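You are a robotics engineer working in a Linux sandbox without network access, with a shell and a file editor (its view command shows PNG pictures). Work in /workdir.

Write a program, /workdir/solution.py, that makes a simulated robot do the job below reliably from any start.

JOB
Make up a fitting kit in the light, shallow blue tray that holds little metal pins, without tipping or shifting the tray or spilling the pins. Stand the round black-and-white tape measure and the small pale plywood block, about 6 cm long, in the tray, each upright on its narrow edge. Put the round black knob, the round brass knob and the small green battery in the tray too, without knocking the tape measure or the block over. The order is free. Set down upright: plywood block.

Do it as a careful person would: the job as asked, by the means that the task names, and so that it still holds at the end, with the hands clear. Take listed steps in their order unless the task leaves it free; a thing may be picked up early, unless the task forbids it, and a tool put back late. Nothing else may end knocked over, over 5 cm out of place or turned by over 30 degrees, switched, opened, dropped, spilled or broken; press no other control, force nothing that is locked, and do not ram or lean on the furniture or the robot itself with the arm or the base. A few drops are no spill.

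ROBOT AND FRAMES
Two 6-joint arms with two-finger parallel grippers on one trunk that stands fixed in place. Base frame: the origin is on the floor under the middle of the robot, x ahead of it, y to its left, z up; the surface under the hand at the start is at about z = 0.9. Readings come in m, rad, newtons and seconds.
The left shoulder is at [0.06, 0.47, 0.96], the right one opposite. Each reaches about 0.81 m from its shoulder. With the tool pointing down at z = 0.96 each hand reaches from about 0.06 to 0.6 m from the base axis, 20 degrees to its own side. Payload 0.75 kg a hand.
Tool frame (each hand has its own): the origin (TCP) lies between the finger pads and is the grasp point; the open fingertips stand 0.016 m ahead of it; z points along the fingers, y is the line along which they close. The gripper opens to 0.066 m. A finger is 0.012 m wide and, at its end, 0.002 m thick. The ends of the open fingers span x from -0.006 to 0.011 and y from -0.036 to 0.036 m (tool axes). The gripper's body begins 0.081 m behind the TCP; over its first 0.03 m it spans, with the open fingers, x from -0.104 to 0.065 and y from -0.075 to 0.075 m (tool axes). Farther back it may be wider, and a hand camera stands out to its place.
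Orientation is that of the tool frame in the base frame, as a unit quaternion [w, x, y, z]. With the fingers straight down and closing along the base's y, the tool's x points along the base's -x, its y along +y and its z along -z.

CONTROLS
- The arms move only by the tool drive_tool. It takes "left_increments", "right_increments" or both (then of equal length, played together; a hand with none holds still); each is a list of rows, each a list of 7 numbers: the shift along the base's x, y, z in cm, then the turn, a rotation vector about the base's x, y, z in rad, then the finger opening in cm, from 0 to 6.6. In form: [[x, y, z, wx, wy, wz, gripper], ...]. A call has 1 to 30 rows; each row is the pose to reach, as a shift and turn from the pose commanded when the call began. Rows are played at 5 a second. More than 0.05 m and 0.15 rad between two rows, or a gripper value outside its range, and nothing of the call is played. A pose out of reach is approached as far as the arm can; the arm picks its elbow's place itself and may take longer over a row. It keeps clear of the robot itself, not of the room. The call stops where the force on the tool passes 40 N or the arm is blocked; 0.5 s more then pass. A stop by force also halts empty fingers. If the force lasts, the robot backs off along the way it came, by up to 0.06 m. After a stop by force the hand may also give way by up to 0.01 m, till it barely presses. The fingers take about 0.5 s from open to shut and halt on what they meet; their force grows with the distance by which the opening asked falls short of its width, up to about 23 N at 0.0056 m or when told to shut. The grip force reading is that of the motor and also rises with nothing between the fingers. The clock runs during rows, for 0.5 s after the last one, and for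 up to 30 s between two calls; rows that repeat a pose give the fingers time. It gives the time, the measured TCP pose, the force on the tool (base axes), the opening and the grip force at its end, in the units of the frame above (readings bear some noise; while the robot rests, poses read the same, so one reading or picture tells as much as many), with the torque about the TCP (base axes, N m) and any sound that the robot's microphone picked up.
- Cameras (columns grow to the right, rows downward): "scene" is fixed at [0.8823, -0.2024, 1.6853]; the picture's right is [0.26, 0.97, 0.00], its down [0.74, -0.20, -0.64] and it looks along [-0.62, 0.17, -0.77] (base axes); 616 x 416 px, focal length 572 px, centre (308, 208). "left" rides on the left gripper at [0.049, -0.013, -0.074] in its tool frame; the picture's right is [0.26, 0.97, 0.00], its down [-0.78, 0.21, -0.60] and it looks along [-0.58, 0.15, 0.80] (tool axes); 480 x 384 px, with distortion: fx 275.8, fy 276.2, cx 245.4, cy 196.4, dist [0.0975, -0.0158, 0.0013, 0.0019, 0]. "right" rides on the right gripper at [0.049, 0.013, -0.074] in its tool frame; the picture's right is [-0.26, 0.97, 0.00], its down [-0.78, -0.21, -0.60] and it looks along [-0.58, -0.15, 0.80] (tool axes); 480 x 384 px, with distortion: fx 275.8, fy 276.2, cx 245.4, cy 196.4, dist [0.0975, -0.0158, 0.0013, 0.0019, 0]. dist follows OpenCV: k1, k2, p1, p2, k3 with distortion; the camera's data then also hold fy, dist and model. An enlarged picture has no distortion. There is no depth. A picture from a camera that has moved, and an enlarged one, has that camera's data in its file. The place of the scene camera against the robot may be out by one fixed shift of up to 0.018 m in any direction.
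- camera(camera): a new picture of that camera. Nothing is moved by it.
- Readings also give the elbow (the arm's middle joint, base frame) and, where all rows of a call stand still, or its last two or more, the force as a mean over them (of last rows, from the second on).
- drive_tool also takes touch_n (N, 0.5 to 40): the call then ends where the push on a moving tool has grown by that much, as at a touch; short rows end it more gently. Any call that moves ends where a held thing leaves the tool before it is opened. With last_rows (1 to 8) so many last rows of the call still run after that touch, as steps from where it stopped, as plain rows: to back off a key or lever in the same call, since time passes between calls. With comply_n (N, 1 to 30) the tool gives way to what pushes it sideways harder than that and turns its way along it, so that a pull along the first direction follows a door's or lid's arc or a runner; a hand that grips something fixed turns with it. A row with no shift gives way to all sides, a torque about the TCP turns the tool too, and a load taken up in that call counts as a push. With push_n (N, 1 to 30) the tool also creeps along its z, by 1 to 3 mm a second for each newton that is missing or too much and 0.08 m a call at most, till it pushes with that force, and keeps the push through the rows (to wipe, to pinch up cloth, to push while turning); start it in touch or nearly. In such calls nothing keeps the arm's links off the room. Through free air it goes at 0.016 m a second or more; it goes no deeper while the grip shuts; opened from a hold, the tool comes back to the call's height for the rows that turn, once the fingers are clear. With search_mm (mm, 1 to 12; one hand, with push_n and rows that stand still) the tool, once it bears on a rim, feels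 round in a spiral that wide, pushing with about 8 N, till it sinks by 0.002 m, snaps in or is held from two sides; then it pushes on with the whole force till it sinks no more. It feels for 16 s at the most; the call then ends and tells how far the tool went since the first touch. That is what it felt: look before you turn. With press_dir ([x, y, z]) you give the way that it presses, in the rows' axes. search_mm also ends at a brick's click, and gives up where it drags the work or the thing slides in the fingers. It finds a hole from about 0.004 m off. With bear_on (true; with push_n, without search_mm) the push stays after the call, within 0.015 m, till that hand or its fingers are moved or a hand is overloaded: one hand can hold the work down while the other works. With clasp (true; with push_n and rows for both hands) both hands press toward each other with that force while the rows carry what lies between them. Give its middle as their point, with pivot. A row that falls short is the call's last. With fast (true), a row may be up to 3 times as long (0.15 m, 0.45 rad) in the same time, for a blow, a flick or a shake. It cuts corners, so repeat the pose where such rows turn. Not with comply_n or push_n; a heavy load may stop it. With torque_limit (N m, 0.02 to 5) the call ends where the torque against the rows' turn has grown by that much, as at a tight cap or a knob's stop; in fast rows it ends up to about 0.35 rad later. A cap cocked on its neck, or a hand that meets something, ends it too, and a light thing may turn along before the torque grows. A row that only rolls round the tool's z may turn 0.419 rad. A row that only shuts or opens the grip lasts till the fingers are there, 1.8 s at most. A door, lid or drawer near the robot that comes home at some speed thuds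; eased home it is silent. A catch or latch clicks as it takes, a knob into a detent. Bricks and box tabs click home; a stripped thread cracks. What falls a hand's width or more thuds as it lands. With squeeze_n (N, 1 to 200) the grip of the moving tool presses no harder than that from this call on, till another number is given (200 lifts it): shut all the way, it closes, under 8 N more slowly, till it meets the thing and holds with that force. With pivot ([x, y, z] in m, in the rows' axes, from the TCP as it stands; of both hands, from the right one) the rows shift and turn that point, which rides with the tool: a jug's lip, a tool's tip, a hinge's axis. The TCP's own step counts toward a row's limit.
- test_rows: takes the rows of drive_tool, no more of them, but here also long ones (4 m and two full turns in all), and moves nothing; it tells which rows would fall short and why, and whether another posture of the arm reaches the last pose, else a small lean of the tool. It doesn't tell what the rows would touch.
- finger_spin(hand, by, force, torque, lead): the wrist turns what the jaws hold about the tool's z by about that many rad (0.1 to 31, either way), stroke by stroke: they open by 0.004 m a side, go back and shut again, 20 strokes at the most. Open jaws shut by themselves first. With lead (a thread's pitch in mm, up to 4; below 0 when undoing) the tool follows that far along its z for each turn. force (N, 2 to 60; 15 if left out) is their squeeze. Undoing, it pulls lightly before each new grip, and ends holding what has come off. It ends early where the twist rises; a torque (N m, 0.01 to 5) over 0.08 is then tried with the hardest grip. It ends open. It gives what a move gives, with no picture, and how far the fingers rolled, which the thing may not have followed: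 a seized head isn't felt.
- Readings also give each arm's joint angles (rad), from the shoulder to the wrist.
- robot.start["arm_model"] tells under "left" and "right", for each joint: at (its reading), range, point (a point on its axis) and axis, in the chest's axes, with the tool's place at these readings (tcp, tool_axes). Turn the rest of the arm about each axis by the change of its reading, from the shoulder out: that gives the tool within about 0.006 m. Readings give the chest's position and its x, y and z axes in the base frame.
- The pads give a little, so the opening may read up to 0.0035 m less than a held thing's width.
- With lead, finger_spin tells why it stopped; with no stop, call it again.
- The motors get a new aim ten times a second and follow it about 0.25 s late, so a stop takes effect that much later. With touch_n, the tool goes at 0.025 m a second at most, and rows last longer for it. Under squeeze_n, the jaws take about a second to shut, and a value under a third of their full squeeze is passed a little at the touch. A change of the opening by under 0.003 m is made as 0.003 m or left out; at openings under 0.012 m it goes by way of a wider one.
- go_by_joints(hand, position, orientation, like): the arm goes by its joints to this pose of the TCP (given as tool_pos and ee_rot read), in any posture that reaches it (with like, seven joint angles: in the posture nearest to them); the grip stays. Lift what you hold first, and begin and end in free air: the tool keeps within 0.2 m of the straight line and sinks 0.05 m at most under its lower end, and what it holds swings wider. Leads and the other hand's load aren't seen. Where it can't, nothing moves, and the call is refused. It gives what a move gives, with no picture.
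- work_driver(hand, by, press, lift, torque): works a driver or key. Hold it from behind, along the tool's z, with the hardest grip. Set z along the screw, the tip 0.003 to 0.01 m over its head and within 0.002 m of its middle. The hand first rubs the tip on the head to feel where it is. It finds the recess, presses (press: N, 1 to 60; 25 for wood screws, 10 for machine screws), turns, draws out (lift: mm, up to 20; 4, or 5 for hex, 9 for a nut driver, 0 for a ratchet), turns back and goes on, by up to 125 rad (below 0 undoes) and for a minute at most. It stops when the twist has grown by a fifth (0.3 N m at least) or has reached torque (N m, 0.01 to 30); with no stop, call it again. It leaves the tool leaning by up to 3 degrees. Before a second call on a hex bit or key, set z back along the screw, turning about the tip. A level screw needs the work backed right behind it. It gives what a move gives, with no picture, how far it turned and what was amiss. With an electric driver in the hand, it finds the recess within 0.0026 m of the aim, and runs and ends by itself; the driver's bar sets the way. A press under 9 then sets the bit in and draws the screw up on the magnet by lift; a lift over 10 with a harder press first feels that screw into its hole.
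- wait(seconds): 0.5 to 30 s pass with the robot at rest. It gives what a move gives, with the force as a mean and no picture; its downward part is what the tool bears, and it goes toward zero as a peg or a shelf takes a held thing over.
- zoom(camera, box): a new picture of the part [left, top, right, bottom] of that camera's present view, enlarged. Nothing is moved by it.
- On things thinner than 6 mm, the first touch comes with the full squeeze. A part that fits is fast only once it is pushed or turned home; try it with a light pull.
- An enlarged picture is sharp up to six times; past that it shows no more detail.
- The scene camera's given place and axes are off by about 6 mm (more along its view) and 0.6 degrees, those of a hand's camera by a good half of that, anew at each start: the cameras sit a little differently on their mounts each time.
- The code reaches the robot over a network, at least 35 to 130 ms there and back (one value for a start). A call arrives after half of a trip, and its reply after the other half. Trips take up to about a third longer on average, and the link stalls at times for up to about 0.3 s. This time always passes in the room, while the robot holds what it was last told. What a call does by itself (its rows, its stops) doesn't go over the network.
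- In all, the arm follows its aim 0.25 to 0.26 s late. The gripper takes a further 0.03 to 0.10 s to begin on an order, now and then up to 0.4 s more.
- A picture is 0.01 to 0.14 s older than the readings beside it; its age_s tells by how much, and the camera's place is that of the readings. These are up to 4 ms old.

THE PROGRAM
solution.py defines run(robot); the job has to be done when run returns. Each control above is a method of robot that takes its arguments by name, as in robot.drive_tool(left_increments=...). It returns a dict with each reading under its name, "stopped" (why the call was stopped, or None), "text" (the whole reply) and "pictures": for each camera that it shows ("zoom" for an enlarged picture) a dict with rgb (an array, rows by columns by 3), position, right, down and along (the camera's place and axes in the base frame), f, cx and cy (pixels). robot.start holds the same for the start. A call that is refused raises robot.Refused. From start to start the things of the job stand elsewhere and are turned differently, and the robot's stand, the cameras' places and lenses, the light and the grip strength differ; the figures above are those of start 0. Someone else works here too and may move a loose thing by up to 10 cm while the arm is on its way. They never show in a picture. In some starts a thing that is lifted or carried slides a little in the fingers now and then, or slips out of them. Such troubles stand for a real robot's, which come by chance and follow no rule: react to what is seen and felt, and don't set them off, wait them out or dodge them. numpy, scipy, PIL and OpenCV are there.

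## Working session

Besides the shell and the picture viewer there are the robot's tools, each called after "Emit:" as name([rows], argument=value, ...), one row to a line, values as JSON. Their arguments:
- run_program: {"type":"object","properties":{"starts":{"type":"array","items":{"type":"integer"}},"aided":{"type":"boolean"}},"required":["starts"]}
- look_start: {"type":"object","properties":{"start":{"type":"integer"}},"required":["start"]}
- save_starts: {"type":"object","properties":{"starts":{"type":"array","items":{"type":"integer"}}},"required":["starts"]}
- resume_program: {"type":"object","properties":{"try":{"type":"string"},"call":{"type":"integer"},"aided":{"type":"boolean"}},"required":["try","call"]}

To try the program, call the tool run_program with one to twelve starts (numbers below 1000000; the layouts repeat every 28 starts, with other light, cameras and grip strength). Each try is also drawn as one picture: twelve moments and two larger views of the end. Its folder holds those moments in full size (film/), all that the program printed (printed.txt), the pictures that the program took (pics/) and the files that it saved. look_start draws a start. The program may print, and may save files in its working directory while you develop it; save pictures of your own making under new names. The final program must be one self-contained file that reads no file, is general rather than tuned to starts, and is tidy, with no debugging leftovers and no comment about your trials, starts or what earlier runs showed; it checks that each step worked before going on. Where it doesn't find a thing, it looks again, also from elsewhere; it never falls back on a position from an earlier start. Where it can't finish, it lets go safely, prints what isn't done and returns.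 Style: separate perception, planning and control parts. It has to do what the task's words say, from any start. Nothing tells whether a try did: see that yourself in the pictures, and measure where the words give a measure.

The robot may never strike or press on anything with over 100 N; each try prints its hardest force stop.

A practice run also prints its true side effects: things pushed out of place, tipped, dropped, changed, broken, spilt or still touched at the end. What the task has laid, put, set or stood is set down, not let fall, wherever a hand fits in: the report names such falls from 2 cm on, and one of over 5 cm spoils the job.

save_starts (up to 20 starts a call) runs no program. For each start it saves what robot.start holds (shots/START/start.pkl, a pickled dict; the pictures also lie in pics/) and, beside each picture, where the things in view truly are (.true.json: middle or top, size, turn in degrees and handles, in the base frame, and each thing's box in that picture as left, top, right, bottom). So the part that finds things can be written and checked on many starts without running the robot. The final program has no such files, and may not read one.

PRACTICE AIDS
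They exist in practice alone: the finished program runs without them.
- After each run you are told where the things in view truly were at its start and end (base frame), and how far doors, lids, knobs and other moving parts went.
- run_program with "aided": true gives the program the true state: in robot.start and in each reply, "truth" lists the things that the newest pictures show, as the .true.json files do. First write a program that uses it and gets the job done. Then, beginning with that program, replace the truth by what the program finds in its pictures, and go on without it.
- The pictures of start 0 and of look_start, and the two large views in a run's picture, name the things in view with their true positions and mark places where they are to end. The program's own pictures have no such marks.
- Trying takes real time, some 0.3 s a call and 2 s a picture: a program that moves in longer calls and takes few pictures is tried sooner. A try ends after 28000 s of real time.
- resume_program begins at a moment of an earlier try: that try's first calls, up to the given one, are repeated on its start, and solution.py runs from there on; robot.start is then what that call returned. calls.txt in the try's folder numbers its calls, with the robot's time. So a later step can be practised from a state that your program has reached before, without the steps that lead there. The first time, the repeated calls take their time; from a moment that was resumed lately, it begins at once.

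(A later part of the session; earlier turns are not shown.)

```bash
cd /workdir; cat src/50_plan.py
```

```text
# ======================================================================================
# Planning, part 1: clearances, grips and paths.
# Everything on the bench counts as a column, so a pose that is clear can be left straight up.
# Choices are ranked by a cost in which 1 is a slight risk and NO_GO or more rules them out.
# ======================================================================================

NO_GO = 100.0
STOPOVER_COST = 3.0
CLUTTER_HEIGHT = 24 * MM  # of the boards and other flat things that lie about
HOVER = RIM_HEIGHT + 10 * MM
SIDE_PLAY = 5 * MM  # between each open finger and the thing
LEANS = np.arange(-35, 56, 5) * DEG


def risk(gap):
    return np.where(gap > 1 * MM, 8 * np.exp(-np.abs(gap) / (2.5 * MM)), NO_GO - gap / MM)


def least_gap(beside, above):
    return np.where((beside > 0) & (above > 0), np.hypot(beside, above), np.maximum(beside, above)).min(-1)


def gap_to_thing(points, shape, pose):
    local = (points - pose[..., None, :3, 3]) @ pose[..., :3, :3]
    return least_gap(shape.flat_distance(local), local[..., 2] - shape.high[2])


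def gap_to_tray(points, tray_pose, inside):
    margin = tray_margin(tray_pose, points)
    return least_gap(margin if inside else -margin - WALL, points[..., 2] - BENCH_Z - RIM_HEIGHT)


BODY_POINTS = 42


def hand_points(hand, opening):
    """Points that outline the hand in the tool's frame: first the body's, then the fingers'."""
    rail, _, camera, housing = ((part.corners.min(0), part.corners.max(0)) for part in HAND_BODIES[hand].parts)
    body = [grid(*map(np.linspace, high, low, counts))
            for (low, high), counts in ((rail, (3, 7, 1)), (camera, (2, 3, 2)), (housing, (3, 3, 1)))]
    blade = finger_pair(opening).parts[2].corners
    finger = np.vstack([*(np.linspace(blade[k], blade[k + 4], 11 if k % 2 else 5) for k in range(4)),
                        grid([30 * MM], [opening / 2, opening / 2 + 24 * MM], [-32 * MM])])
    return np.vstack([*body, finger, finger * [1, -1, 1]])


@dataclass(eq=False)
class Grip:
    """A way to hold a shape: the tool's pose and the open hand's outline, both in the shape's frame."""
    hand: str
    shape: Shape
    pose: np.ndarray
    points: np.ndarray
    width: float
    cost: float

    @property
    def opening(self):
        return min(self.width + 2 * SIDE_PLAY, FULL_OPENING)

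    def backed_off(self, share=1.0):
        """The tool's pose drawn back along the fingers; at a share of 1 they are well above the thing."""
        distance = (self.shape.high[2] - self.pose[2, 3] + 34 * MM) / max(-self.pose[2, 2], 0.7)
        return shifted(self.pose, -self.pose[:3, 2] * distance * share)

    @property
    def swept(self):
        """The hand's outline on its way in along the fingers."""
        return np.vstack([self.points + (self.backed_off(share) - self.pose)[:3, 3] for share in (0, 0.3, 0.65, 1)])

    def moved(self, pose):
        return replace(self, pose=pose @ self.pose, points=transform(pose, self.points))


@cache
def grips_on(shape):
    """Grips that close level across the shape, with every lean about the line of closing."""
    grips = []
    for quarter in {ROUND: [0], 1: [0, 2], 2: [0, 1, 2, 3]}[shape.symmetry]:
        across = 1 - quarter % 2
        width, hold = 2 * shape.high[across], shape.hold * (np.arange(3) != across)
        hold[2] = max(hold[2], 14 * MM, shape.high[2] - 24 * MM)
        if width < FULL_OPENING - 5 * MM:
            for hand in HANDS:
                points = hand_points(hand, min(width + 2 * SIDE_PLAY, FULL_OPENING))
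                for lean, axes in zip(LEANS, tool_axes(quarter * np.pi / 2, LEANS)):
                    pose = make_pose(hold - axes @ PAD, axes)
                    cost = 0.8 * (lean - 5 * DEG) ** 2 + max(width - 40 * MM, 0) / (8 * MM)
                    grips.append(Grip(hand, shape, pose, transform(pose, points), width, cost))
    return grips


def resting_pose(thing):
    """The thing's pose, made level unless it is plainly tilted."""
    if tilt_of(thing.pose) > 10 * DEG:
        return thing.pose
    axes = turn_about(2, yaw_of(thing.pose))
    return make_pose(transform(thing.pose, thing.shape.hold[None])[0] - axes @ thing.shape.hold, axes)


def plan_path(survey, hand, start, goal, points, obstacles, headroom):
    """Tool poses that lead from above the start to above the goal, as low as the obstacles allow.
    The wrist swings about the shoulder, on one of several arcs."""
    shoulder, hand_length = survey.kinematics[hand].shoulder, survey.kinematics[hand].hand
    ends = np.array([start, goal])
    wrists = ends[:, :3, 3] - ends[:, :3, 2] * hand_length - shoulder
    yaws = bearing(wrists) + wrapped(yaw_of(ends) - bearing(wrists))
    leans = turn_about(2, -yaws) @ ends[:, :3, :3]
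    shares, radii, bearings, heights, yaws = np.linspace(*np.c_[[0, 1], length(wrists[:, :2]), bearing(wrists), ends[:, 2, 3], yaws], 61).T
    axes = turn_about(2, yaws) @ [rotation(share * rotation_vector(leans[1] @ leans[0].T)) @ leans[0] for share in shares]
    for beside, above in ((18 * MM, headroom), (10 * MM, 8 * MM), (4 * MM, 6 * MM)):
        paths = []
        for bulge in np.array([0, -30, 30, -60, 60, -100, 100, -150]) * MM:
            outward = (radii + bulge * np.sin(np.pi * shares))[:, None] * np.c_[np.cos(bearings), np.sin(bearings)]
            poses = make_pose(np.c_[shoulder[:2] + outward + axes[:, :2, 2] * hand_length, heights], axes)
            swept = transform(poses, points)
            ground = np.full(swept.shape[:2], BENCH_Z + RIM_HEIGHT)
            for thing in obstacles:
                over = thing.shape.flat_distance(transform(inverse(level_pose(thing.middle, yaw_of(thing.pose))), swept)) < beside
                ground[over] = np.maximum(ground[over], transform(thing.pose, thing.shape.corners)[:, 2].max())
            needed = ndimage.maximum_filter1d(heights + np.maximum(ground + above - swept[..., 2], 0).max(1), 3)
            poses[:, 2, 3] = np.minimum(np.maximum.accumulate(needed), np.maximum.accumulate(needed[::-1])[::-1])
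            joints = survey.joints_for(hand, poses)
            if survey.kinematics[hand].slack(joints).min() > -0.06 and np.abs(np.diff(joints, axis=0)).max() < 0.4:
                paths.append((poses[:, 2, 3].max() + 0.1 * abs(bulge), poses))
        if paths:
            return min(paths, key=lambda path: path[0])[1]
    return None


def viewing_poses(survey, hand, target):
    """Tool poses within reach, well above the bench, from which the target shows between the open fingers."""
    eye = survey.mounts[hand][:3, 3]
    sight = np.array([12, 0, 16]) * MM - eye
    turns, leans, distances = grid(np.arange(-75, 76, 15) * DEG, np.arange(-20, 36, 7) * DEG, np.arange(0.22, 0.37, 0.03)).T
    axes = tool_axes(bearing(target - survey.kinematics[hand].shoulder) + turns, leans)
    poses = make_pose(target - (axes @ (eye + distances[:, None] * sight / length(sight))[..., None])[..., 0], axes)
    return poses[(survey.slack(hand, poses) > 0.1) & (poses[:, 2, 3] > BENCH_Z + 0.125) & (poses[:, 0, 3] > 0.22)]


def most_telling(survey, hand, poses, tray, pins):
    """The viewing pose that would tell most about the arm's errors and about the unseen part of the tray's floor."""
    unseen = pins.cells[::4, ::4][pins.seen[::4, ::4] == 0]
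    worths = []
    for pose, joints in zip(poses, survey.joints_for(hand, poses)):
        eye = transform(inverse(tray.pose) @ pose, survey.mounts[hand][None, :3, 3])[0]
        noise = np.repeat([1 * MM, 0.4 * DEG], 3) * (length(eye) / 0.25) ** 2
        doubt = survey.doubt((hand, joints), tray.stay) / np.outer(noise, noise)
        worths.append(np.linalg.slogdet(np.eye(6) + doubt)[1] + 0.01 * (TRAY_WALLS.entry(eye, unseen) > 1).sum())
    return poses[np.argmax(worths)]


# ======================================================================================
# Planning, part 2: where in the tray each thing goes, in which grip and in what order.
# ======================================================================================

@dataclass(eq=False)
class Transfer:
    """One pick and place. The grip refers to `frame`, a pose within the thing's frame as it rests now."""
    thing: Thing
    frame: np.ndarray
    grip: Grip
    target: np.ndarray
    into_tray: bool

    @property
    def source(self):
        return resting_pose(self.thing) @ self.frame


class Spots:
    """Ways to set one thing down: for each a grip, a pose, a cost and the outline of hand and thing."""

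    def __init__(self, shape, grips, poses, costs):
        self.shape, self.grips, self.poses, self.costs = shape, grips, poses, costs
        outlines = np.array([np.vstack([grip.points, shape.ground_plan()]) for grip in grips_on(shape)])
        self.points = transform(poses, outlines[grips]).astype(np.float32)


class Planner:
    def __init__(self, survey, lookout):
        self.survey, self.lookout = survey, lookout
        self.random = np.random.default_rng(0)
        self.earlier = {}  # the last plan, in its order: each thing's shape and its pose in the tray
        self.no_stopover = set()  # (thing, hand) for which no stopover could be found
        self.footholds = []  # points where things have been seen to rest on the bench

    def reach_cost(self, hand, poses):
        slack = np.minimum(self.survey.slack(hand, poses), self.survey.slack(hand, shifted(poses, HOVER * UP)))
        return np.where(slack > 0, 1.5 * np.exp(-np.abs(slack) / 0.06), NO_GO)

    def hand_cost(self, grip, poses, inside, obstacles):
        """The cost of having the open hand in this grip, for each of these poses of the thing."""
        costs = self.reach_cost(grip.hand, poses @ grip.pose)
        usable = costs < NO_GO
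        points = transform(poses[usable], grip.points)
        costs[usable] += (risk(gap_to_tray(points, self.lookout.tray.pose, inside))
                          + np.interp(points[:, :BODY_POINTS, 2].min(1) - BENCH_Z - CLUTTER_HEIGHT,
                                      np.array([-16, -15, 0, 4, 10]) * MM, [NO_GO, 12, 6, 1, 0])
                          + sum(risk(gap_to_thing(points, other.shape, other.pose)) for other in obstacles))
        return costs

    def pick_costs(self, thing, obstacles):
        """For each grip and each turn at which the thing looks the same, the cost of picking it up: by itself,
        and then what each obstacle adds to that."""
        frames = level_pose((0, 0, 0), np.arange(thing.shape.symmetry) * 2 * np.pi / thing.shape.symmetry)
        poses, inside = resting_pose(thing) @ frames, tray_margin(self.lookout.tray.pose, thing.middle) > 0
        costs = []
        for grip in grips_on(thing.shape):
            approach = transform(poses, grip.swept)
            twist = self.survey.joints_for(grip.hand, poses @ grip.pose)[:, 5]
            costs.append([self.hand_cost(grip, poses, inside, ()) + 0.03 * twist ** 2
                          + NO_GO * (self.survey.slack(grip.hand, poses @ grip.backed_off()) < 0),
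                          *(risk(gap_to_thing(approach, other.shape, other.pose) - 2 * MM) for other in obstacles)])
        return frames, np.swapaxes(costs, 0, 1)

    def pin_room(self, shape, poses):
        return self.lookout.pins.room(self.lookout.tray.pose, transform(poses, shape.ground_plan(PIN_HEIGHT))).min(-1)

    def footing_cost(self, thing, poses, obstacles):
        """The cost of the thing's resting at these poses in the tray. Only what can't topple may lie on pins."""
        shape = thing.shape
        points = transform(poses, shape.ground_plan())
        on_pins = NO_GO if thing.must_stand else 5.0 if shape.symmetry == ROUND or shape.high[2] > 2 * shape.high[1] else 0.7
        return (np.minimum(risk(self.pin_room(shape, poses) + 0.9 * MM), on_pins)
                + risk(tray_margin(self.lookout.tray.pose, points).min(-1))
                + sum(risk(gap_to_thing(points, other.shape, other.pose)) for other in obstacles))

    def luckiest(self, costs, count, chance):
        """The indices of about the cheapest, with a chance for others."""
        ranks = np.argsort(costs - chance * self.random.gumbel(size=len(costs)))[:count]
        return ranks[costs[ranks] < NO_GO]

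    def spots_among(self, thing, poses, obstacles, grip_costs, chance):
        footing = self.footing_cost(thing, poses, obstacles)
        kept = self.luckiest(footing, 900, 2 * chance)
        grips = np.flatnonzero(grip_costs < NO_GO)
        costs = np.array([footing[kept] + grip.cost + self.hand_cost(grip, poses[kept], True, obstacles)
                          for grip in np.array(grips_on(thing.shape))[grips]]).reshape(len(grips), len(kept))
        rows, columns = np.divmod(self.luckiest((costs + grip_costs[grips, None]).ravel(), 900, chance), max(len(kept), 1))
        return Spots(thing.shape, grips[rows], poses[kept[columns]], costs[rows, columns])

    def scattered(self, pose, count, shift, turn):
        """The level pose itself, and others around it."""
        steps = self.random.normal(size=(count, 3)) * self.random.random((count, 1)) * (np.arange(count) > 0)[:, None]
        return level_pose(pose[:3, 3] + steps * [shift, shift, 0], yaw_of(pose) + steps[:, 2] * turn)

    def arrange(self, things):
        """Find an order, and for each thing a grip and a pose in the tray, that all go together.
        Gives (thing, grip, pose) in that order; a thing that has no place is left out."""
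        tray_pose = self.lookout.tray.pose
        fixed = [other for other in self.lookout.resting() if other not in things]
        tables, fallbacks, spots = {}, {}, {}

        def grip_costs(thing, later):
            counted = [True] + [other in fixed or other in later for other in self.lookout.resting(thing)]
            return np.minimum(tables[thing][counted].sum(0).min(1), fallbacks[thing])

        def improve(order, spots, chosen, chances):
            """Move each thing in turn to its best spot among the others; gives the total cost."""
            for chance in chances:
                total = 0.0
                for rank, thing in enumerate(order):
                    own = spots[thing]
                    costs = own.costs + grip_costs(thing, order[rank + 1:])[own.grips]
                    for other in order[:rank]:
                        gaps = gap_to_thing(own.points, other.shape, np.float32(spots[other].poses[chosen[other]]))
                        costs += risk(gaps) + 0.15 * (other.must_stand and not thing.must_stand)
                    hindrance = sum(risk(gap_to_thing(spots[other].points[chosen[other]], thing.shape, np.float32(own.poses)))
                                    for other in order[rank + 1:] if other in chosen)
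                    chosen[thing] = np.argmin(costs + hindrance - chance * self.random.gumbel(size=len(costs)))
                    total += costs[chosen[thing]]
            return total

        for thing in things:
            tables[thing] = self.pick_costs(thing, self.lookout.resting(thing))[1]
            fallbacks[thing] = np.array([NO_GO if (thing, grip.hand) in self.no_stopover else STOPOVER_COST + tables[thing][0].min()
                                         for grip in grips_on(thing.shape)])
            places = self.random.uniform(-1, 1, (20000, 3)) * [*(TRAY_HALF - 15 * MM), np.pi]
            poses = level_pose(np.c_[places[:, :2], np.full(len(places), FLOOR_HEIGHT)], places[:, 2])
            if thing in self.earlier:
                poses[:40] = self.scattered(self.earlier[thing], 40, 1 * MM, 1 * DEG)
            spots[thing] = self.spots_among(thing, tray_pose @ poses, fixed, grip_costs(thing, ()), 1.0)
        things = [thing for thing in things if len(spots[thing].costs)]
        drafts = []
        if set(things) <= set(self.earlier):
            drafts.append((0.0, {thing: tray_pose @ pose for thing, pose in self.earlier.items() if thing in things}))
        for _ in range(2 * len(things) ** 2):
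            order, chosen = list(self.random.permutation(things)), {}
            total = improve(order, spots, chosen, (1.0, 0.4, 0, 0))
            drafts.append((total, {thing: spots[thing].poses[chosen[thing]] for thing in order}))
        for count, shift, turn in ((4, 7 * MM, 14 * DEG), (2, 4 * MM, 8 * DEG)):
            drafts, rough = [], sorted(drafts, key=lambda draft: draft[0])[:count]
            for _, layout, *_ in rough:
                near = {thing: self.spots_among(thing, self.scattered(pose, 150, shift, turn), fixed, grip_costs(thing, ()), 0.3)
                        for thing, pose in layout.items()}
                order = [thing for thing in layout if len(near[thing].costs)]
                chosen = {thing: np.abs((near[thing].poses - layout[thing]) * [1, 1, 1, 30]).sum((1, 2)).argmin() for thing in order}
                total = improve(order, near, chosen, (0.1, 0, 0, 0)) + NO_GO * (len(layout) - len(order))
                drafts.append((total, {thing: near[thing].poses[chosen[thing]] for thing in order},
                               {thing: grips_on(thing.shape)[near[thing].grips[chosen[thing]]] for thing in order}))
        self.total, layout, grips = min(drafts, key=lambda draft: draft[0], default=(0, {}, {}))
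        self.earlier = {thing: inverse(tray_pose) @ pose for thing, pose in layout.items()}
        return [(thing, grips[thing], pose) for thing, pose in layout.items()]

    def stopover(self, thing, next_grips):
        """A transfer to a free place on the bench, after which the thing can be taken in one of the next grips.
        If those are grips on its upright stance and it lies now, the transfer also stands it up."""
        shape, others, bench = next_grips[0].shape, self.lookout.resting(thing), self.lookout.bench_map()
        sides = ConvexHull(np.vstack([transform(self.lookout.tray.pose, TRAY_WALLS.corners), *self.footholds])[:, :2]).equations
        places = self.random.uniform([*WORK_AREA[:, :2].min(0) - WORK_SPAN, -np.pi], [*WORK_AREA[:, :2].max(0), np.pi], (30000, 3))
        places = places[(places[:, :2] @ sides[:, :2].T + sides[:, 2]).max(1) < 0]
        poses = level_pose(np.c_[places[:, :2], np.full(len(places), BENCH_Z)], places[:, 2])
        points = transform(poses, shape.ground_plan())
        room = np.maximum(bench.room(np.eye(4), points), 25 * MM - thing.shape.flat_distance(transform(inverse(thing.pose), points)))
        costs = (risk(room.min(-1) / 2 - 2 * MM) + risk(gap_to_tray(points, self.lookout.tray.pose, False) / 3)
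                 + sum(risk(gap_to_thing(points, other.shape, other.pose) / 3) for other in others)
                 + 2 * length(poses[:, :3, 3] - thing.middle) + 2 * length(poses[:, :3, 3] - self.lookout.tray.middle) + 3 * places[:, 0])
        kept = self.luckiest(costs, 800, 0.7)
        poses, costs = poses[kept], costs[kept]
        costs += np.min([self.hand_cost(replace(grip, points=grip.swept), poses, False, others) for grip in next_grips], axis=0)
        frames, picks = self.pick_costs(thing, others)
        frame = np.eye(4) if shape is thing.shape else thing.shape.upright
        options = []
        for grip, pick in zip(grips_on(thing.shape), picks.sum(0)):
            grip = replace(grip.moved(inverse(frame)), shape=shape)
            if len(poses) and pick.min() < NO_GO and grip.pose[2, 2] < -0.55:
                totals = costs + pick.min() + grip.cost + self.hand_cost(grip, poses, False, others)
                options.append((totals.min(), Transfer(thing, frames[pick.argmin()] @ frame, grip, poses[totals.argmin()], False)))
        cost, transfer = min(options, key=lambda option: option[0], default=(NO_GO, None))
        return transfer if cost < NO_GO else None

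    def next_transfer(self, things):
        """What to do next toward having these things in the tray; None if nothing can be done for any."""
        for thing in things:
            if thing.must_stand and thing.shape is not thing.stances[0]:
                transfer = self.stopover(thing, [grip for grip in grips_on(thing.stances[0]) if grip.cost < 0.01])
                if transfer:
                    return transfer
        things = [thing for thing in things if grips_on(thing.shape) and (thing.shape is thing.stances[0] or not thing.must_stand)]
        while things and (steps := self.arrange(things)):
            thing, grip, target = steps[0]
            frames, costs = self.pick_costs(thing, self.lookout.resting(thing))
            least, costs = costs[0].min(), costs.sum(0)[grips_on(thing.shape).index(grip)]
            if costs.min() < (NO_GO if (thing, grip.hand) in self.no_stopover else least + STOPOVER_COST):
                return Transfer(thing, frames[costs.argmin()], grip, target, True)
            if (thing, grip.hand) in self.no_stopover:
                things.remove(thing)
            elif transfer := self.stopover(thing, [grip]):
                return transfer
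            self.no_stopover.add((thing, grip.hand))
        return None

    def landing(self, transfer, load_pose):
        """The tool's pose for setting the load down at or near the target, as it sits in the fingers now:
        level if the arm can manage that, else on an edge. None if it can't be done there."""
        grip, others = transfer.grip, self.lookout.resting()
        poses = self.scattered(transfer.target, 200, 4 * MM, 6 * DEG)
        costs = length(poses[:, :3, 3] - transfer.target[:3, 3]) / (4 * MM) + np.abs(wrapped(yaw_of(poses) - yaw_of(poses[0]))) / (8 * DEG)
        if transfer.into_tray:
            costs += self.footing_cost(transfer.thing, poses, others)
            poses[:, 2, 3] += PIN_HEIGHT * (self.pin_room(grip.shape, poses) < 0.5 * MM)
        else:
            costs += sum(risk(gap_to_thing(transform(poses, grip.shape.ground_plan()), other.shape, other.pose)) for other in others)
        slide = inverse(grip.pose @ load_pose)
        options = []
        for swing in np.linspace(0, 1, 5)[:, None] * rotation_vector(slide[:3, :3].T):
            tilt = make_pose(-(grip.shape.corners @ rotation(swing)[2]).min() * UP, rotation(swing))
            held = grip.moved(tilt @ slide)
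            held = held.moved(make_pose(max(1.5 * MM - held.points[:, 2].min(), 0) * UP))
            totals = costs + (length(swing) / (6 * DEG)) ** 2 + self.hand_cost(held, poses, transfer.into_tray, others)
            options.append((totals.min(), poses[totals.argmin()] @ held.pose))
        cost, pose = min(options, key=lambda option: option[0])
        return pose if cost < NO_GO else None
```

```bash
cd /workdir; cat src/60_arm.py src/70_job.py; cat work/common.py work/lib.py
```

```text
# ======================================================================================
# Control, part 1: one arm.
# Each soft joint sags under the arm's weight and trails its command by its friction, so the
# command has to lead it by that much, and to let up once it has arrived.
# ======================================================================================

class Setback(Exception):
    """A step did not work out."""


class Slipped(Setback):
    """The load has left the fingers."""


class Arm:
    GIVE = np.array([5, 7, 4.4, 25, 11, 40]) * 1e-3  # rad per N m
    SAG_SHARE = 0.27
    ROW_TIME = 0.2
    TURN_RADIUS = 0.22  # a turn takes as long as a shift along an arc of this radius

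    def __init__(self, robot, survey, hand):
        self.robot, self.survey, self.hand = robot, survey, hand
        self.kinematics = survey.kinematics[hand]
        self.opening = FULL_OPENING
        self.load, self.load_pose, self.load_width = None, None, 0.0
        self.trim = np.zeros((2, 6))  # learnt extra lead of each joint, going down and going up
        self.aim = self.read(robot.start)

    @property
    def pose(self):
        return self.survey.tool_pose(self.hand, self.joints)

    def read(self, reply):
        """Take in the readings; gives the commanded joint angles that the motors' torques speak of."""
        self.joints = self.kinematics.from_reading(reply[f"{self.hand}_joint angles"])
        self.width = reply[f"{self.hand}_width"]
        _, points, axes = self.kinematics.chain(self.joints)
        force = reply.get(f"{self.hand}_mean force", reply[f"{self.hand}_wrist_force"])
        torques = np.cross(axes, points[4] - points) @ force + axes @ reply[f"{self.hand}_wrist_torque"]
        return self.joints - self.GIVE * torques - self.sag(self.joints)

    def sag(self, joints):
        tool, points, axes = self.kinematics.chain(joints)
        masses = ((1.1, points[2], 2), (0.7, points[4], 3), (1.0, tool[:3] @ [-0.015, 0, -0.11, 1], 6))
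        torques = sum((axes * np.cross(place - points, -9.81 * mass * UP)).sum(1) * (np.arange(6) < bearers)
                      for mass, place, bearers in masses)
        return self.SAG_SHARE * self.GIVE * torques

    def lead(self, joints, directions):
        """How far the command must be from the joints to keep them going in these directions (0 for at rest)."""
        reach = length((self.kinematics.chain(joints)[1][4] - self.kinematics.shoulder)[:2])
        down = self.trim[0] - np.array([1.7, 12 + 28 * reach, 7.5, 2.7, 4, 2]) * 1e-3
        up = self.trim[1] + np.array([1.7, 7 + 15 * reach, 7.5, 2.7, 4, 2]) * 1e-3
        return np.select([directions < 0, directions > 0], [down, up], self.trim.mean(0)) - self.sag(joints)

    def drive(self, aims):
        """Play the joint aims as rows, with rows put in wherever a step would be too long."""
        poses, steps = [self.kinematics.forward(self.aim)], [self.aim]
        for aim in aims:
            twist = twist_between(poses[-1], self.kinematics.forward(aim))
            count = 1 + int(max(length(twist[:3]) / 0.045, length(twist[3:]) / 0.135))
            steps += list(np.linspace(steps[-1], aim, count + 1)[1:])
            poses += [self.kinematics.forward(step) for step in steps[-count:]]
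        for first in range(0, len(steps) - 1, 30):
            rows = [[*map(float, twist_between(poses[first], pose) * [100, 100, 100, 1, 1, 1]), round(self.opening * 100, 3)]
                    for pose in poses[first + 1:first + 31]]
            reply = self.robot.drive_tool(**{f"{self.hand}_increments": rows})
            felt, sent = self.read(reply), steps[first + len(rows)]
            self.aim = felt if reply["stopped"] else sent + 0.1 * (felt - sent)
            if self.load and self.width < self.load_width - 6 * MM:
                raise Slipped(f"the {self.load.name} slipped out of the fingers")
            if reply["stopped"]:
                raise Setback(f"the {self.hand} arm was stopped: {reply['stopped']}")

    def follow(self, poses, speed, learn=True):
        """Go through the true tool poses, easing in and out. Without `learn`, the end may be held up by a touch."""
        poses = np.array([self.pose, *poses])
        twists = np.array([twist_between(a, b) for a, b in zip(poses, poses[1:])])
        marks = np.append(0, np.cumsum(np.maximum(length(twists[:, :3]), self.TURN_RADIUS * length(twists[:, 3:])) + 1e-9))
        count = 2 + int(marks[-1] / (speed * self.ROW_TIME))
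        paces = np.minimum(np.minimum(np.arange(count) + 0.6, np.arange(count, 0, -1) - 0.4), 2)
        waypoints = np.vstack([self.joints, self.survey.joints_for(self.hand, poses[1:])])
        path = np.array([np.interp(np.cumsum(paces) / paces.sum() * marks[-1], marks, angles) for angles in waypoints.T]).T
        aims, reached, directions = [], self.joints, np.zeros(6)
        for joints in path:
            moves = np.abs(joints - reached) > 7e-4
            directions, reached = np.where(moves, np.sign(joints - reached), directions), np.where(moves, joints, reached)
            aims.append(joints + self.lead(joints, directions))
        taut = aims[0] - path[0] + self.joints
        self.drive([taut, *aims, aims[-1], aims[-1], path[-1] + self.lead(path[-1], np.zeros(6))])
        if learn:
            short = np.clip(path[-1] - self.joints, -0.006, 0.006)
            self.trim = np.clip(self.trim + 0.5 * short * [directions < 0, directions > 0], -0.012, 0.012)

    def go(self, goal, speed, learn=True):
        """Go straight to the goal; gives the shift that is still missing."""
        start = self.pose
        twist = twist_between(start, goal)
        self.follow([twisted(start, twist * share) for share in np.linspace(0, 1, 9)[1:]], speed, learn)
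        return (goal - self.pose)[:3, 3]

    def settle(self, goal, tolerance=0.8 * MM):
        for _ in range(4):
            if length((goal - self.pose)[:3, 3] * [1, 1, 0.4]) < tolerance:
                return
            self.go(goal, 0.04)

    def set_opening(self, opening):
        self.opening = float(np.clip(opening, 0, FULL_OPENING))
        self.drive([self.aim] * 3)

    def let_go(self, opening):
        self.load = None
        self.set_opening(opening)


# ======================================================================================
# Control, part 2: the job.
# ======================================================================================

TRAVEL_SPEED, CARRY_SPEED, CLOSE_SPEED, TOUCH_SPEED = 0.16, 0.12, 0.05, 0.02
TRIES_PER_THING = 7


class Job:
    def __init__(self, robot):
        self.survey = Survey(robot.start)
        self.arms = {hand: Arm(robot, self.survey, hand) for hand in HANDS}
        self.lookout = Lookout(robot, self.survey, self.arms)
        self.planner = Planner(self.survey, self.lookout)

    def done(self, thing):
        return self.lookout.in_tray(thing) and thing.stay.confirmed and (thing.stands or not thing.must_stand)

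    def travel(self, arm, goal):
        """Rise and go across to the goal, or to just above it if something is that high."""
        points = hand_points(arm.hand, arm.width)
        if arm.load:
            points = np.vstack([points, transform(arm.load_pose, np.vstack([arm.load.shape.ground_plan(), arm.load.shape.corners[::3]]))])
        path = plan_path(self.survey, arm.hand, arm.pose, goal, points, self.lookout.resting(), 11 * MM if arm.load else 20 * MM)
        if path is None:
            raise Setback(f"the {arm.hand} arm has no clear way")
        if path[0, 2, 3] > arm.pose[2, 3] + 2 * MM:
            arm.go(path[0], CLOSE_SPEED)
        arm.follow(path[1:], CARRY_SPEED if arm.load else TRAVEL_SPEED)

    def park(self, arm):
        side = np.sign(arm.kinematics.shoulder[1])
        self.travel(arm, make_pose(arm.kinematics.shoulder + [0.24, side * 0.13, 0.16], tool_axes(0, 0)))
        if arm.opening < FULL_OPENING:
            arm.set_opening(FULL_OPENING)

    def calibrate(self, arm):
        """Look at the tray from several sides, to learn the arm's errors and where the pins lie."""
        tray, views = self.lookout.tray, []
        for _ in range(5):
            poses = viewing_poses(self.survey, arm.hand, tray.middle)
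            poses = [pose for pose in poses if all(length((pose @ self.survey.mounts[arm.hand] - view.pose)[:3, 3]) > 0.04 for view in views)]
            if poses:
                self.travel(arm, most_telling(self.survey, arm.hand, np.array(poses), tray, self.lookout.pins))
                views.append(self.lookout.hand_view(arm.hand))
                self.lookout.track(tray, views[-1])
        for view in views:
            self.lookout.confirm(tray, view, may_have_moved=False)
        self.park(arm)

    def look_by_hand(self, thing, centre):
        """Look for the thing around the centre with the hands' cameras, from either side."""
        for arm in sorted(self.arms.values(), key=lambda arm: length(centre - arm.kinematics.shoulder)):
            poses = viewing_poses(self.survey, arm.hand, centre)
            seen = False
            for side in (-1, 1) if len(poses) else ():
                eyes = (poses @ self.survey.mounts[arm.hand])[:, :3, 3] - centre
                turns = wrapped(yaw_of(poses) - bearing(centre - arm.kinematics.shoulder))
                self.travel(arm, poses[np.argmax(eyes[:, 2] / length(eyes) ** 2 + 0.7 * side * turns)])
                view = self.lookout.hand_view(arm.hand)
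                seen = (thing.stay and self.lookout.confirm(thing, view)) or self.lookout.search(thing, [(view, centre)], WORK_SPAN)
                if seen:
                    break
            self.park(arm)
            if seen:
                return True
        return False

    def find(self, things):
        """Look for those that aren't accounted for: near their last place, then all over the bench."""
        for thing in things:
            if thing.stay and not thing.stay.confirmed:
                self.look_by_hand(thing, np.append(thing.pose[:2, 3], BENCH_Z))
        for thing in self.lookout.search_bench([thing for thing in things if not (thing.stay and thing.stay.confirmed)]):
            any(self.look_by_hand(thing, centre) for centre in WORK_AREA)

    def pick(self, transfer):
        thing, grip, arm = transfer.thing, transfer.grip, self.arms[transfer.grip.hand]
        self.travel(arm, transfer.source @ grip.backed_off())
        if moved := self.lookout.track_all(arm.hand):
            raise Setback(f"the {moved[0].name} is no longer where it was")
        source = transfer.source
        arm.set_opening(grip.opening + 4 * MM)
        arm.go(source @ grip.backed_off(0.9), CLOSE_SPEED)
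        arm.settle(source @ grip.backed_off(0.8))
        for share, speed in ((0.2, CLOSE_SPEED), (0, TOUCH_SPEED)):
            if length(arm.go(source @ grip.backed_off(share), speed)) > 6 * MM:
                raise Setback(f"the fingers met something on their way to the {thing.name}")
        arm.settle(source @ grip.pose, 1.2 * MM)
        arm.set_opening(0)
        if abs(arm.width - grip.width) > 10 * MM:
            arm.set_opening(grip.opening)
            raise Setback(f"the fingers missed the {thing.name}")
        arm.load, arm.load_width = thing, arm.width
        arm.load_pose = shifted(inverse(grip.pose), (inverse(arm.pose) @ source @ grip.pose)[:3, 3] * [1, 0, 1])
        thing.shape, thing.stay = grip.shape, None

    def landing(self, arm, transfer):
        pose = self.planner.landing(transfer, arm.load_pose)
        if pose is None:
            raise Setback(f"there is no room to set the {transfer.thing.name} down")
        return pose

    def place(self, transfer):
        arm, tray = self.arms[transfer.grip.hand], self.lookout.tray
        tray_before = tray.pose
        self.travel(arm, self.landing(arm, transfer))
        self.lookout.track_load(arm)
        self.lookout.track_all(arm.hand)
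        if transfer.into_tray:
            target = tray.pose @ inverse(tray_before) @ transfer.target
            transfer = replace(transfer, target=level_pose(target[:3, 3], yaw_of(target)))
        goal = self.landing(arm, transfer)
        arm.settle(shifted(goal, min(arm.pose[2, 3] - goal[2, 3], 2 * HOVER) * UP), 1.2 * MM)
        if length(arm.go(shifted(goal, 9 * MM * UP), CLOSE_SPEED)) > 6 * MM:
            raise Setback(f"the {transfer.thing.name} met something on its way down")
        self.lookout.track_load(arm)
        goal = self.landing(arm, transfer)
        arm.settle(shifted(goal, 6 * MM * UP))
        arm.go(shifted(goal, -1 * MM * UP), TOUCH_SPEED, learn=False)
        self.release(arm)

    def release(self, arm):
        thing, pose = arm.load, arm.pose @ arm.load_pose
        arm.let_go(arm.load_width + 2 * SIDE_PLAY + 2 * MM)
        floor = BENCH_Z + FLOOR_HEIGHT * (tray_margin(self.lookout.tray.pose, pose[:3, 3]) > 0)
        self.lookout.expect(thing, thing.shape, level_pose([*pose[:2, 3], np.clip(pose[2, 3], floor, floor + PIN_HEIGHT)], yaw_of(pose)))
        arm.go(shifted(arm.pose, 25 * MM * UP), CLOSE_SPEED)

    def carry_out(self, transfer):
        """Pick and place. After a setback, whatever is still in the hand goes back to where it came from."""
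        arm, source = self.arms[transfer.grip.hand], transfer.source
        came_from_tray = self.lookout.in_tray(transfer.thing)
        try:
            self.pick(transfer)
            self.place(transfer)
        except Setback as setback:
            print(f"Setback: {setback}.")
            if isinstance(setback, Slipped):
                self.release(arm)
            elif arm.load:
                self.place(replace(transfer, target=level_pose(source[:3, 3], yaw_of(source)), into_tray=came_from_tray))
        self.park(arm)

    def work(self):
        lookout = self.lookout
        for arm in self.arms.values():
            self.park(arm)
        lookout.search_bench([lookout.tray, *lookout.things], level=True)
        self.find([lookout.tray])
        if not lookout.tray.stay:
            raise Setback("the tray is nowhere to be seen")
        for arm in self.arms.values():
            self.calibrate(arm)
        self.find(lookout.things)
        self.planner.footholds = [thing.middle for thing in lookout.resting()]
        tries = dict.fromkeys(lookout.resting(), TRIES_PER_THING)
        while True:
            lookout.track_all()
            self.find([thing for thing in tries if tries[thing]])
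            for thing in tries:
                tries[thing] *= thing.stay.confirmed
            transfer = self.planner.next_transfer([thing for thing in tries if tries[thing] and not self.done(thing)])
            if transfer is None:
                return
            tries[transfer.thing] -= 1
            self.carry_out(transfer)


def run(robot):
    job = Job(robot)
    try:
        job.work()
    except Setback as setback:
        print(f"Stopped: {setback}.")
    left_over = [thing.name for thing in job.lookout.things if not (job.lookout.tray.stay and job.done(thing))]
    print(f"Not done: {', '.join(left_over)}." if left_over else "The kit is complete.")
import json,pickle,numpy as np,os
def truth(s):
    out=[]
    for c in ('scene','left','right'):
        for t in json.load(open(f'/workdir/shots/{s}/pics/000_{c}.true.json'))['things']:
            key=(t['name'],tuple(t.get('centre',t.get('top'))),'top' in t)
            if key not in [k for k,_ in out]: out.append((key,t))
    return [t for _,t in out]
def start(s): return pickle.load(open(f'/workdir/shots/{s}/start.pkl','rb'))
def allstarts(): return sorted(int(x) for x in os.listdir('/workdir/shots'))
import cv2,glob
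def load(run):
    if not os.path.isdir(run): run=sorted(glob.glob(f'/workdir/runs/{run}*'))[-1]
    f=open(run+'/log.pkl','rb'); L=[]
    while True:
        try: n,k,o=pickle.load(f)
        except Exception: break
        for c,p in o.get('pictures',{}).items(): p['rgb']=cv2.imdecode(p.pop('png'),1)
        L.append((n,k,o))
    return L
def sheet(ims,cols,fn,labels=None,scale=1):
    h=max(i.shape[0] for i in ims);w=max(i.shape[1] for i in ims)
    W=np.zeros((h*((len(ims)+cols-1)//cols),w*cols,3),np.uint8)
    for n,i in enumerate(ims):
        if i.ndim==2: i=np.dstack([i]*3)
        i=np.ascontiguousarray(i).copy()
        if labels: cv2.putText(i,str(labels[n]),(3,14),0,.5,(255,255,0),1)
        W[n//cols*h:n//cols*h+i.shape[0],n%cols*w:n%cols*w+i.shape[1]]=i
    if scale!=1: W=cv2.resize(W,None,fx=scale,fy=scale,interpolation=cv2.INTER_AREA)
    cv2.imwrite('/workdir/work/'+fn,W[...,::-1])
import glob as _g
for _f in sorted(_g.glob('/workdir/src/*.py')): exec(compile(open(_f).read(),_f,'exec'))
from common import load,sheet,start,truth,allstarts
import pickle,glob,time,sys,os
np.set_printoptions(linewidth=220,suppress=True,precision=1)
def given(p): return make_pose(p['position'],Rotation.from_matrix(np.c_[p['right'],p['down'],p['along']]).as_matrix())
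def toolpose(o,h): w,x,y,z=o[h+'_ee_rot']; return make_pose(o[h+'_tool_pos'],Rotation.from_quat([x,y,z,w]).as_matrix())
NAMES={'hardware tray':'tray','tape measure':'tape measure','black knob':'black knob','cabinet knob':'brass knob','plywood sample':'plywood block','fresh battery':'battery'}
def tpose(t): return make_pose([*t['centre'][:2],t['foot_top_z'][0]],turn_about(2,(t['yaw']+(90 if t['name']=='plywood sample' else 0))*DEG))
def truths(o): return {NAMES[t['name']]:tpose(t) for t in o.get('truth',[]) if t['name'] in NAMES and 'centre' in t}
def draw(view,items,k=1):
    im=np.clip(view.image*[190,178,165],0,255).astype(np.uint8)
    if k!=1: im=cv2.resize(im,None,fx=k,fy=k,interpolation=cv2.INTER_CUBIC)
    for sh,P,c in items:
        for u in view.outline(sh,P,samples=90).pixels: cv2.circle(im,tuple(((u+.5)*k-.5).round().astype(int)),0 if k==1 else 1,c,-1)
    return im
def bench(p):
    x=p['rgb'][::2,::2].reshape(-1,3).astype(float); x=x[(x[:,0]>x[:,2])&(x[:,2]>.65*x[:,0])]; l=x.sum(1); a,b=np.percentile(l,[60,90]); return np.median(x[(l>=a)&(l<=b)],0)
def pair(w):
    return finger_pair(w)
def dview(d):
    v=View(dict(d['pic'],rgb=cv2.imdecode(d['png'],1)),d['bc'],d['pose'])
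    if 'mount' in d: v.fixtures=[(pair(d['w']),d['pose']@inverse(d['mount']))]
    return v
SH={'tray':tray_shape(),'tape measure':tape_shape(),'black knob':knob_shape('black'),'brass knob':knob_shape('brass'),'plywood block':block_shape(),'battery':battery_shape()}
```

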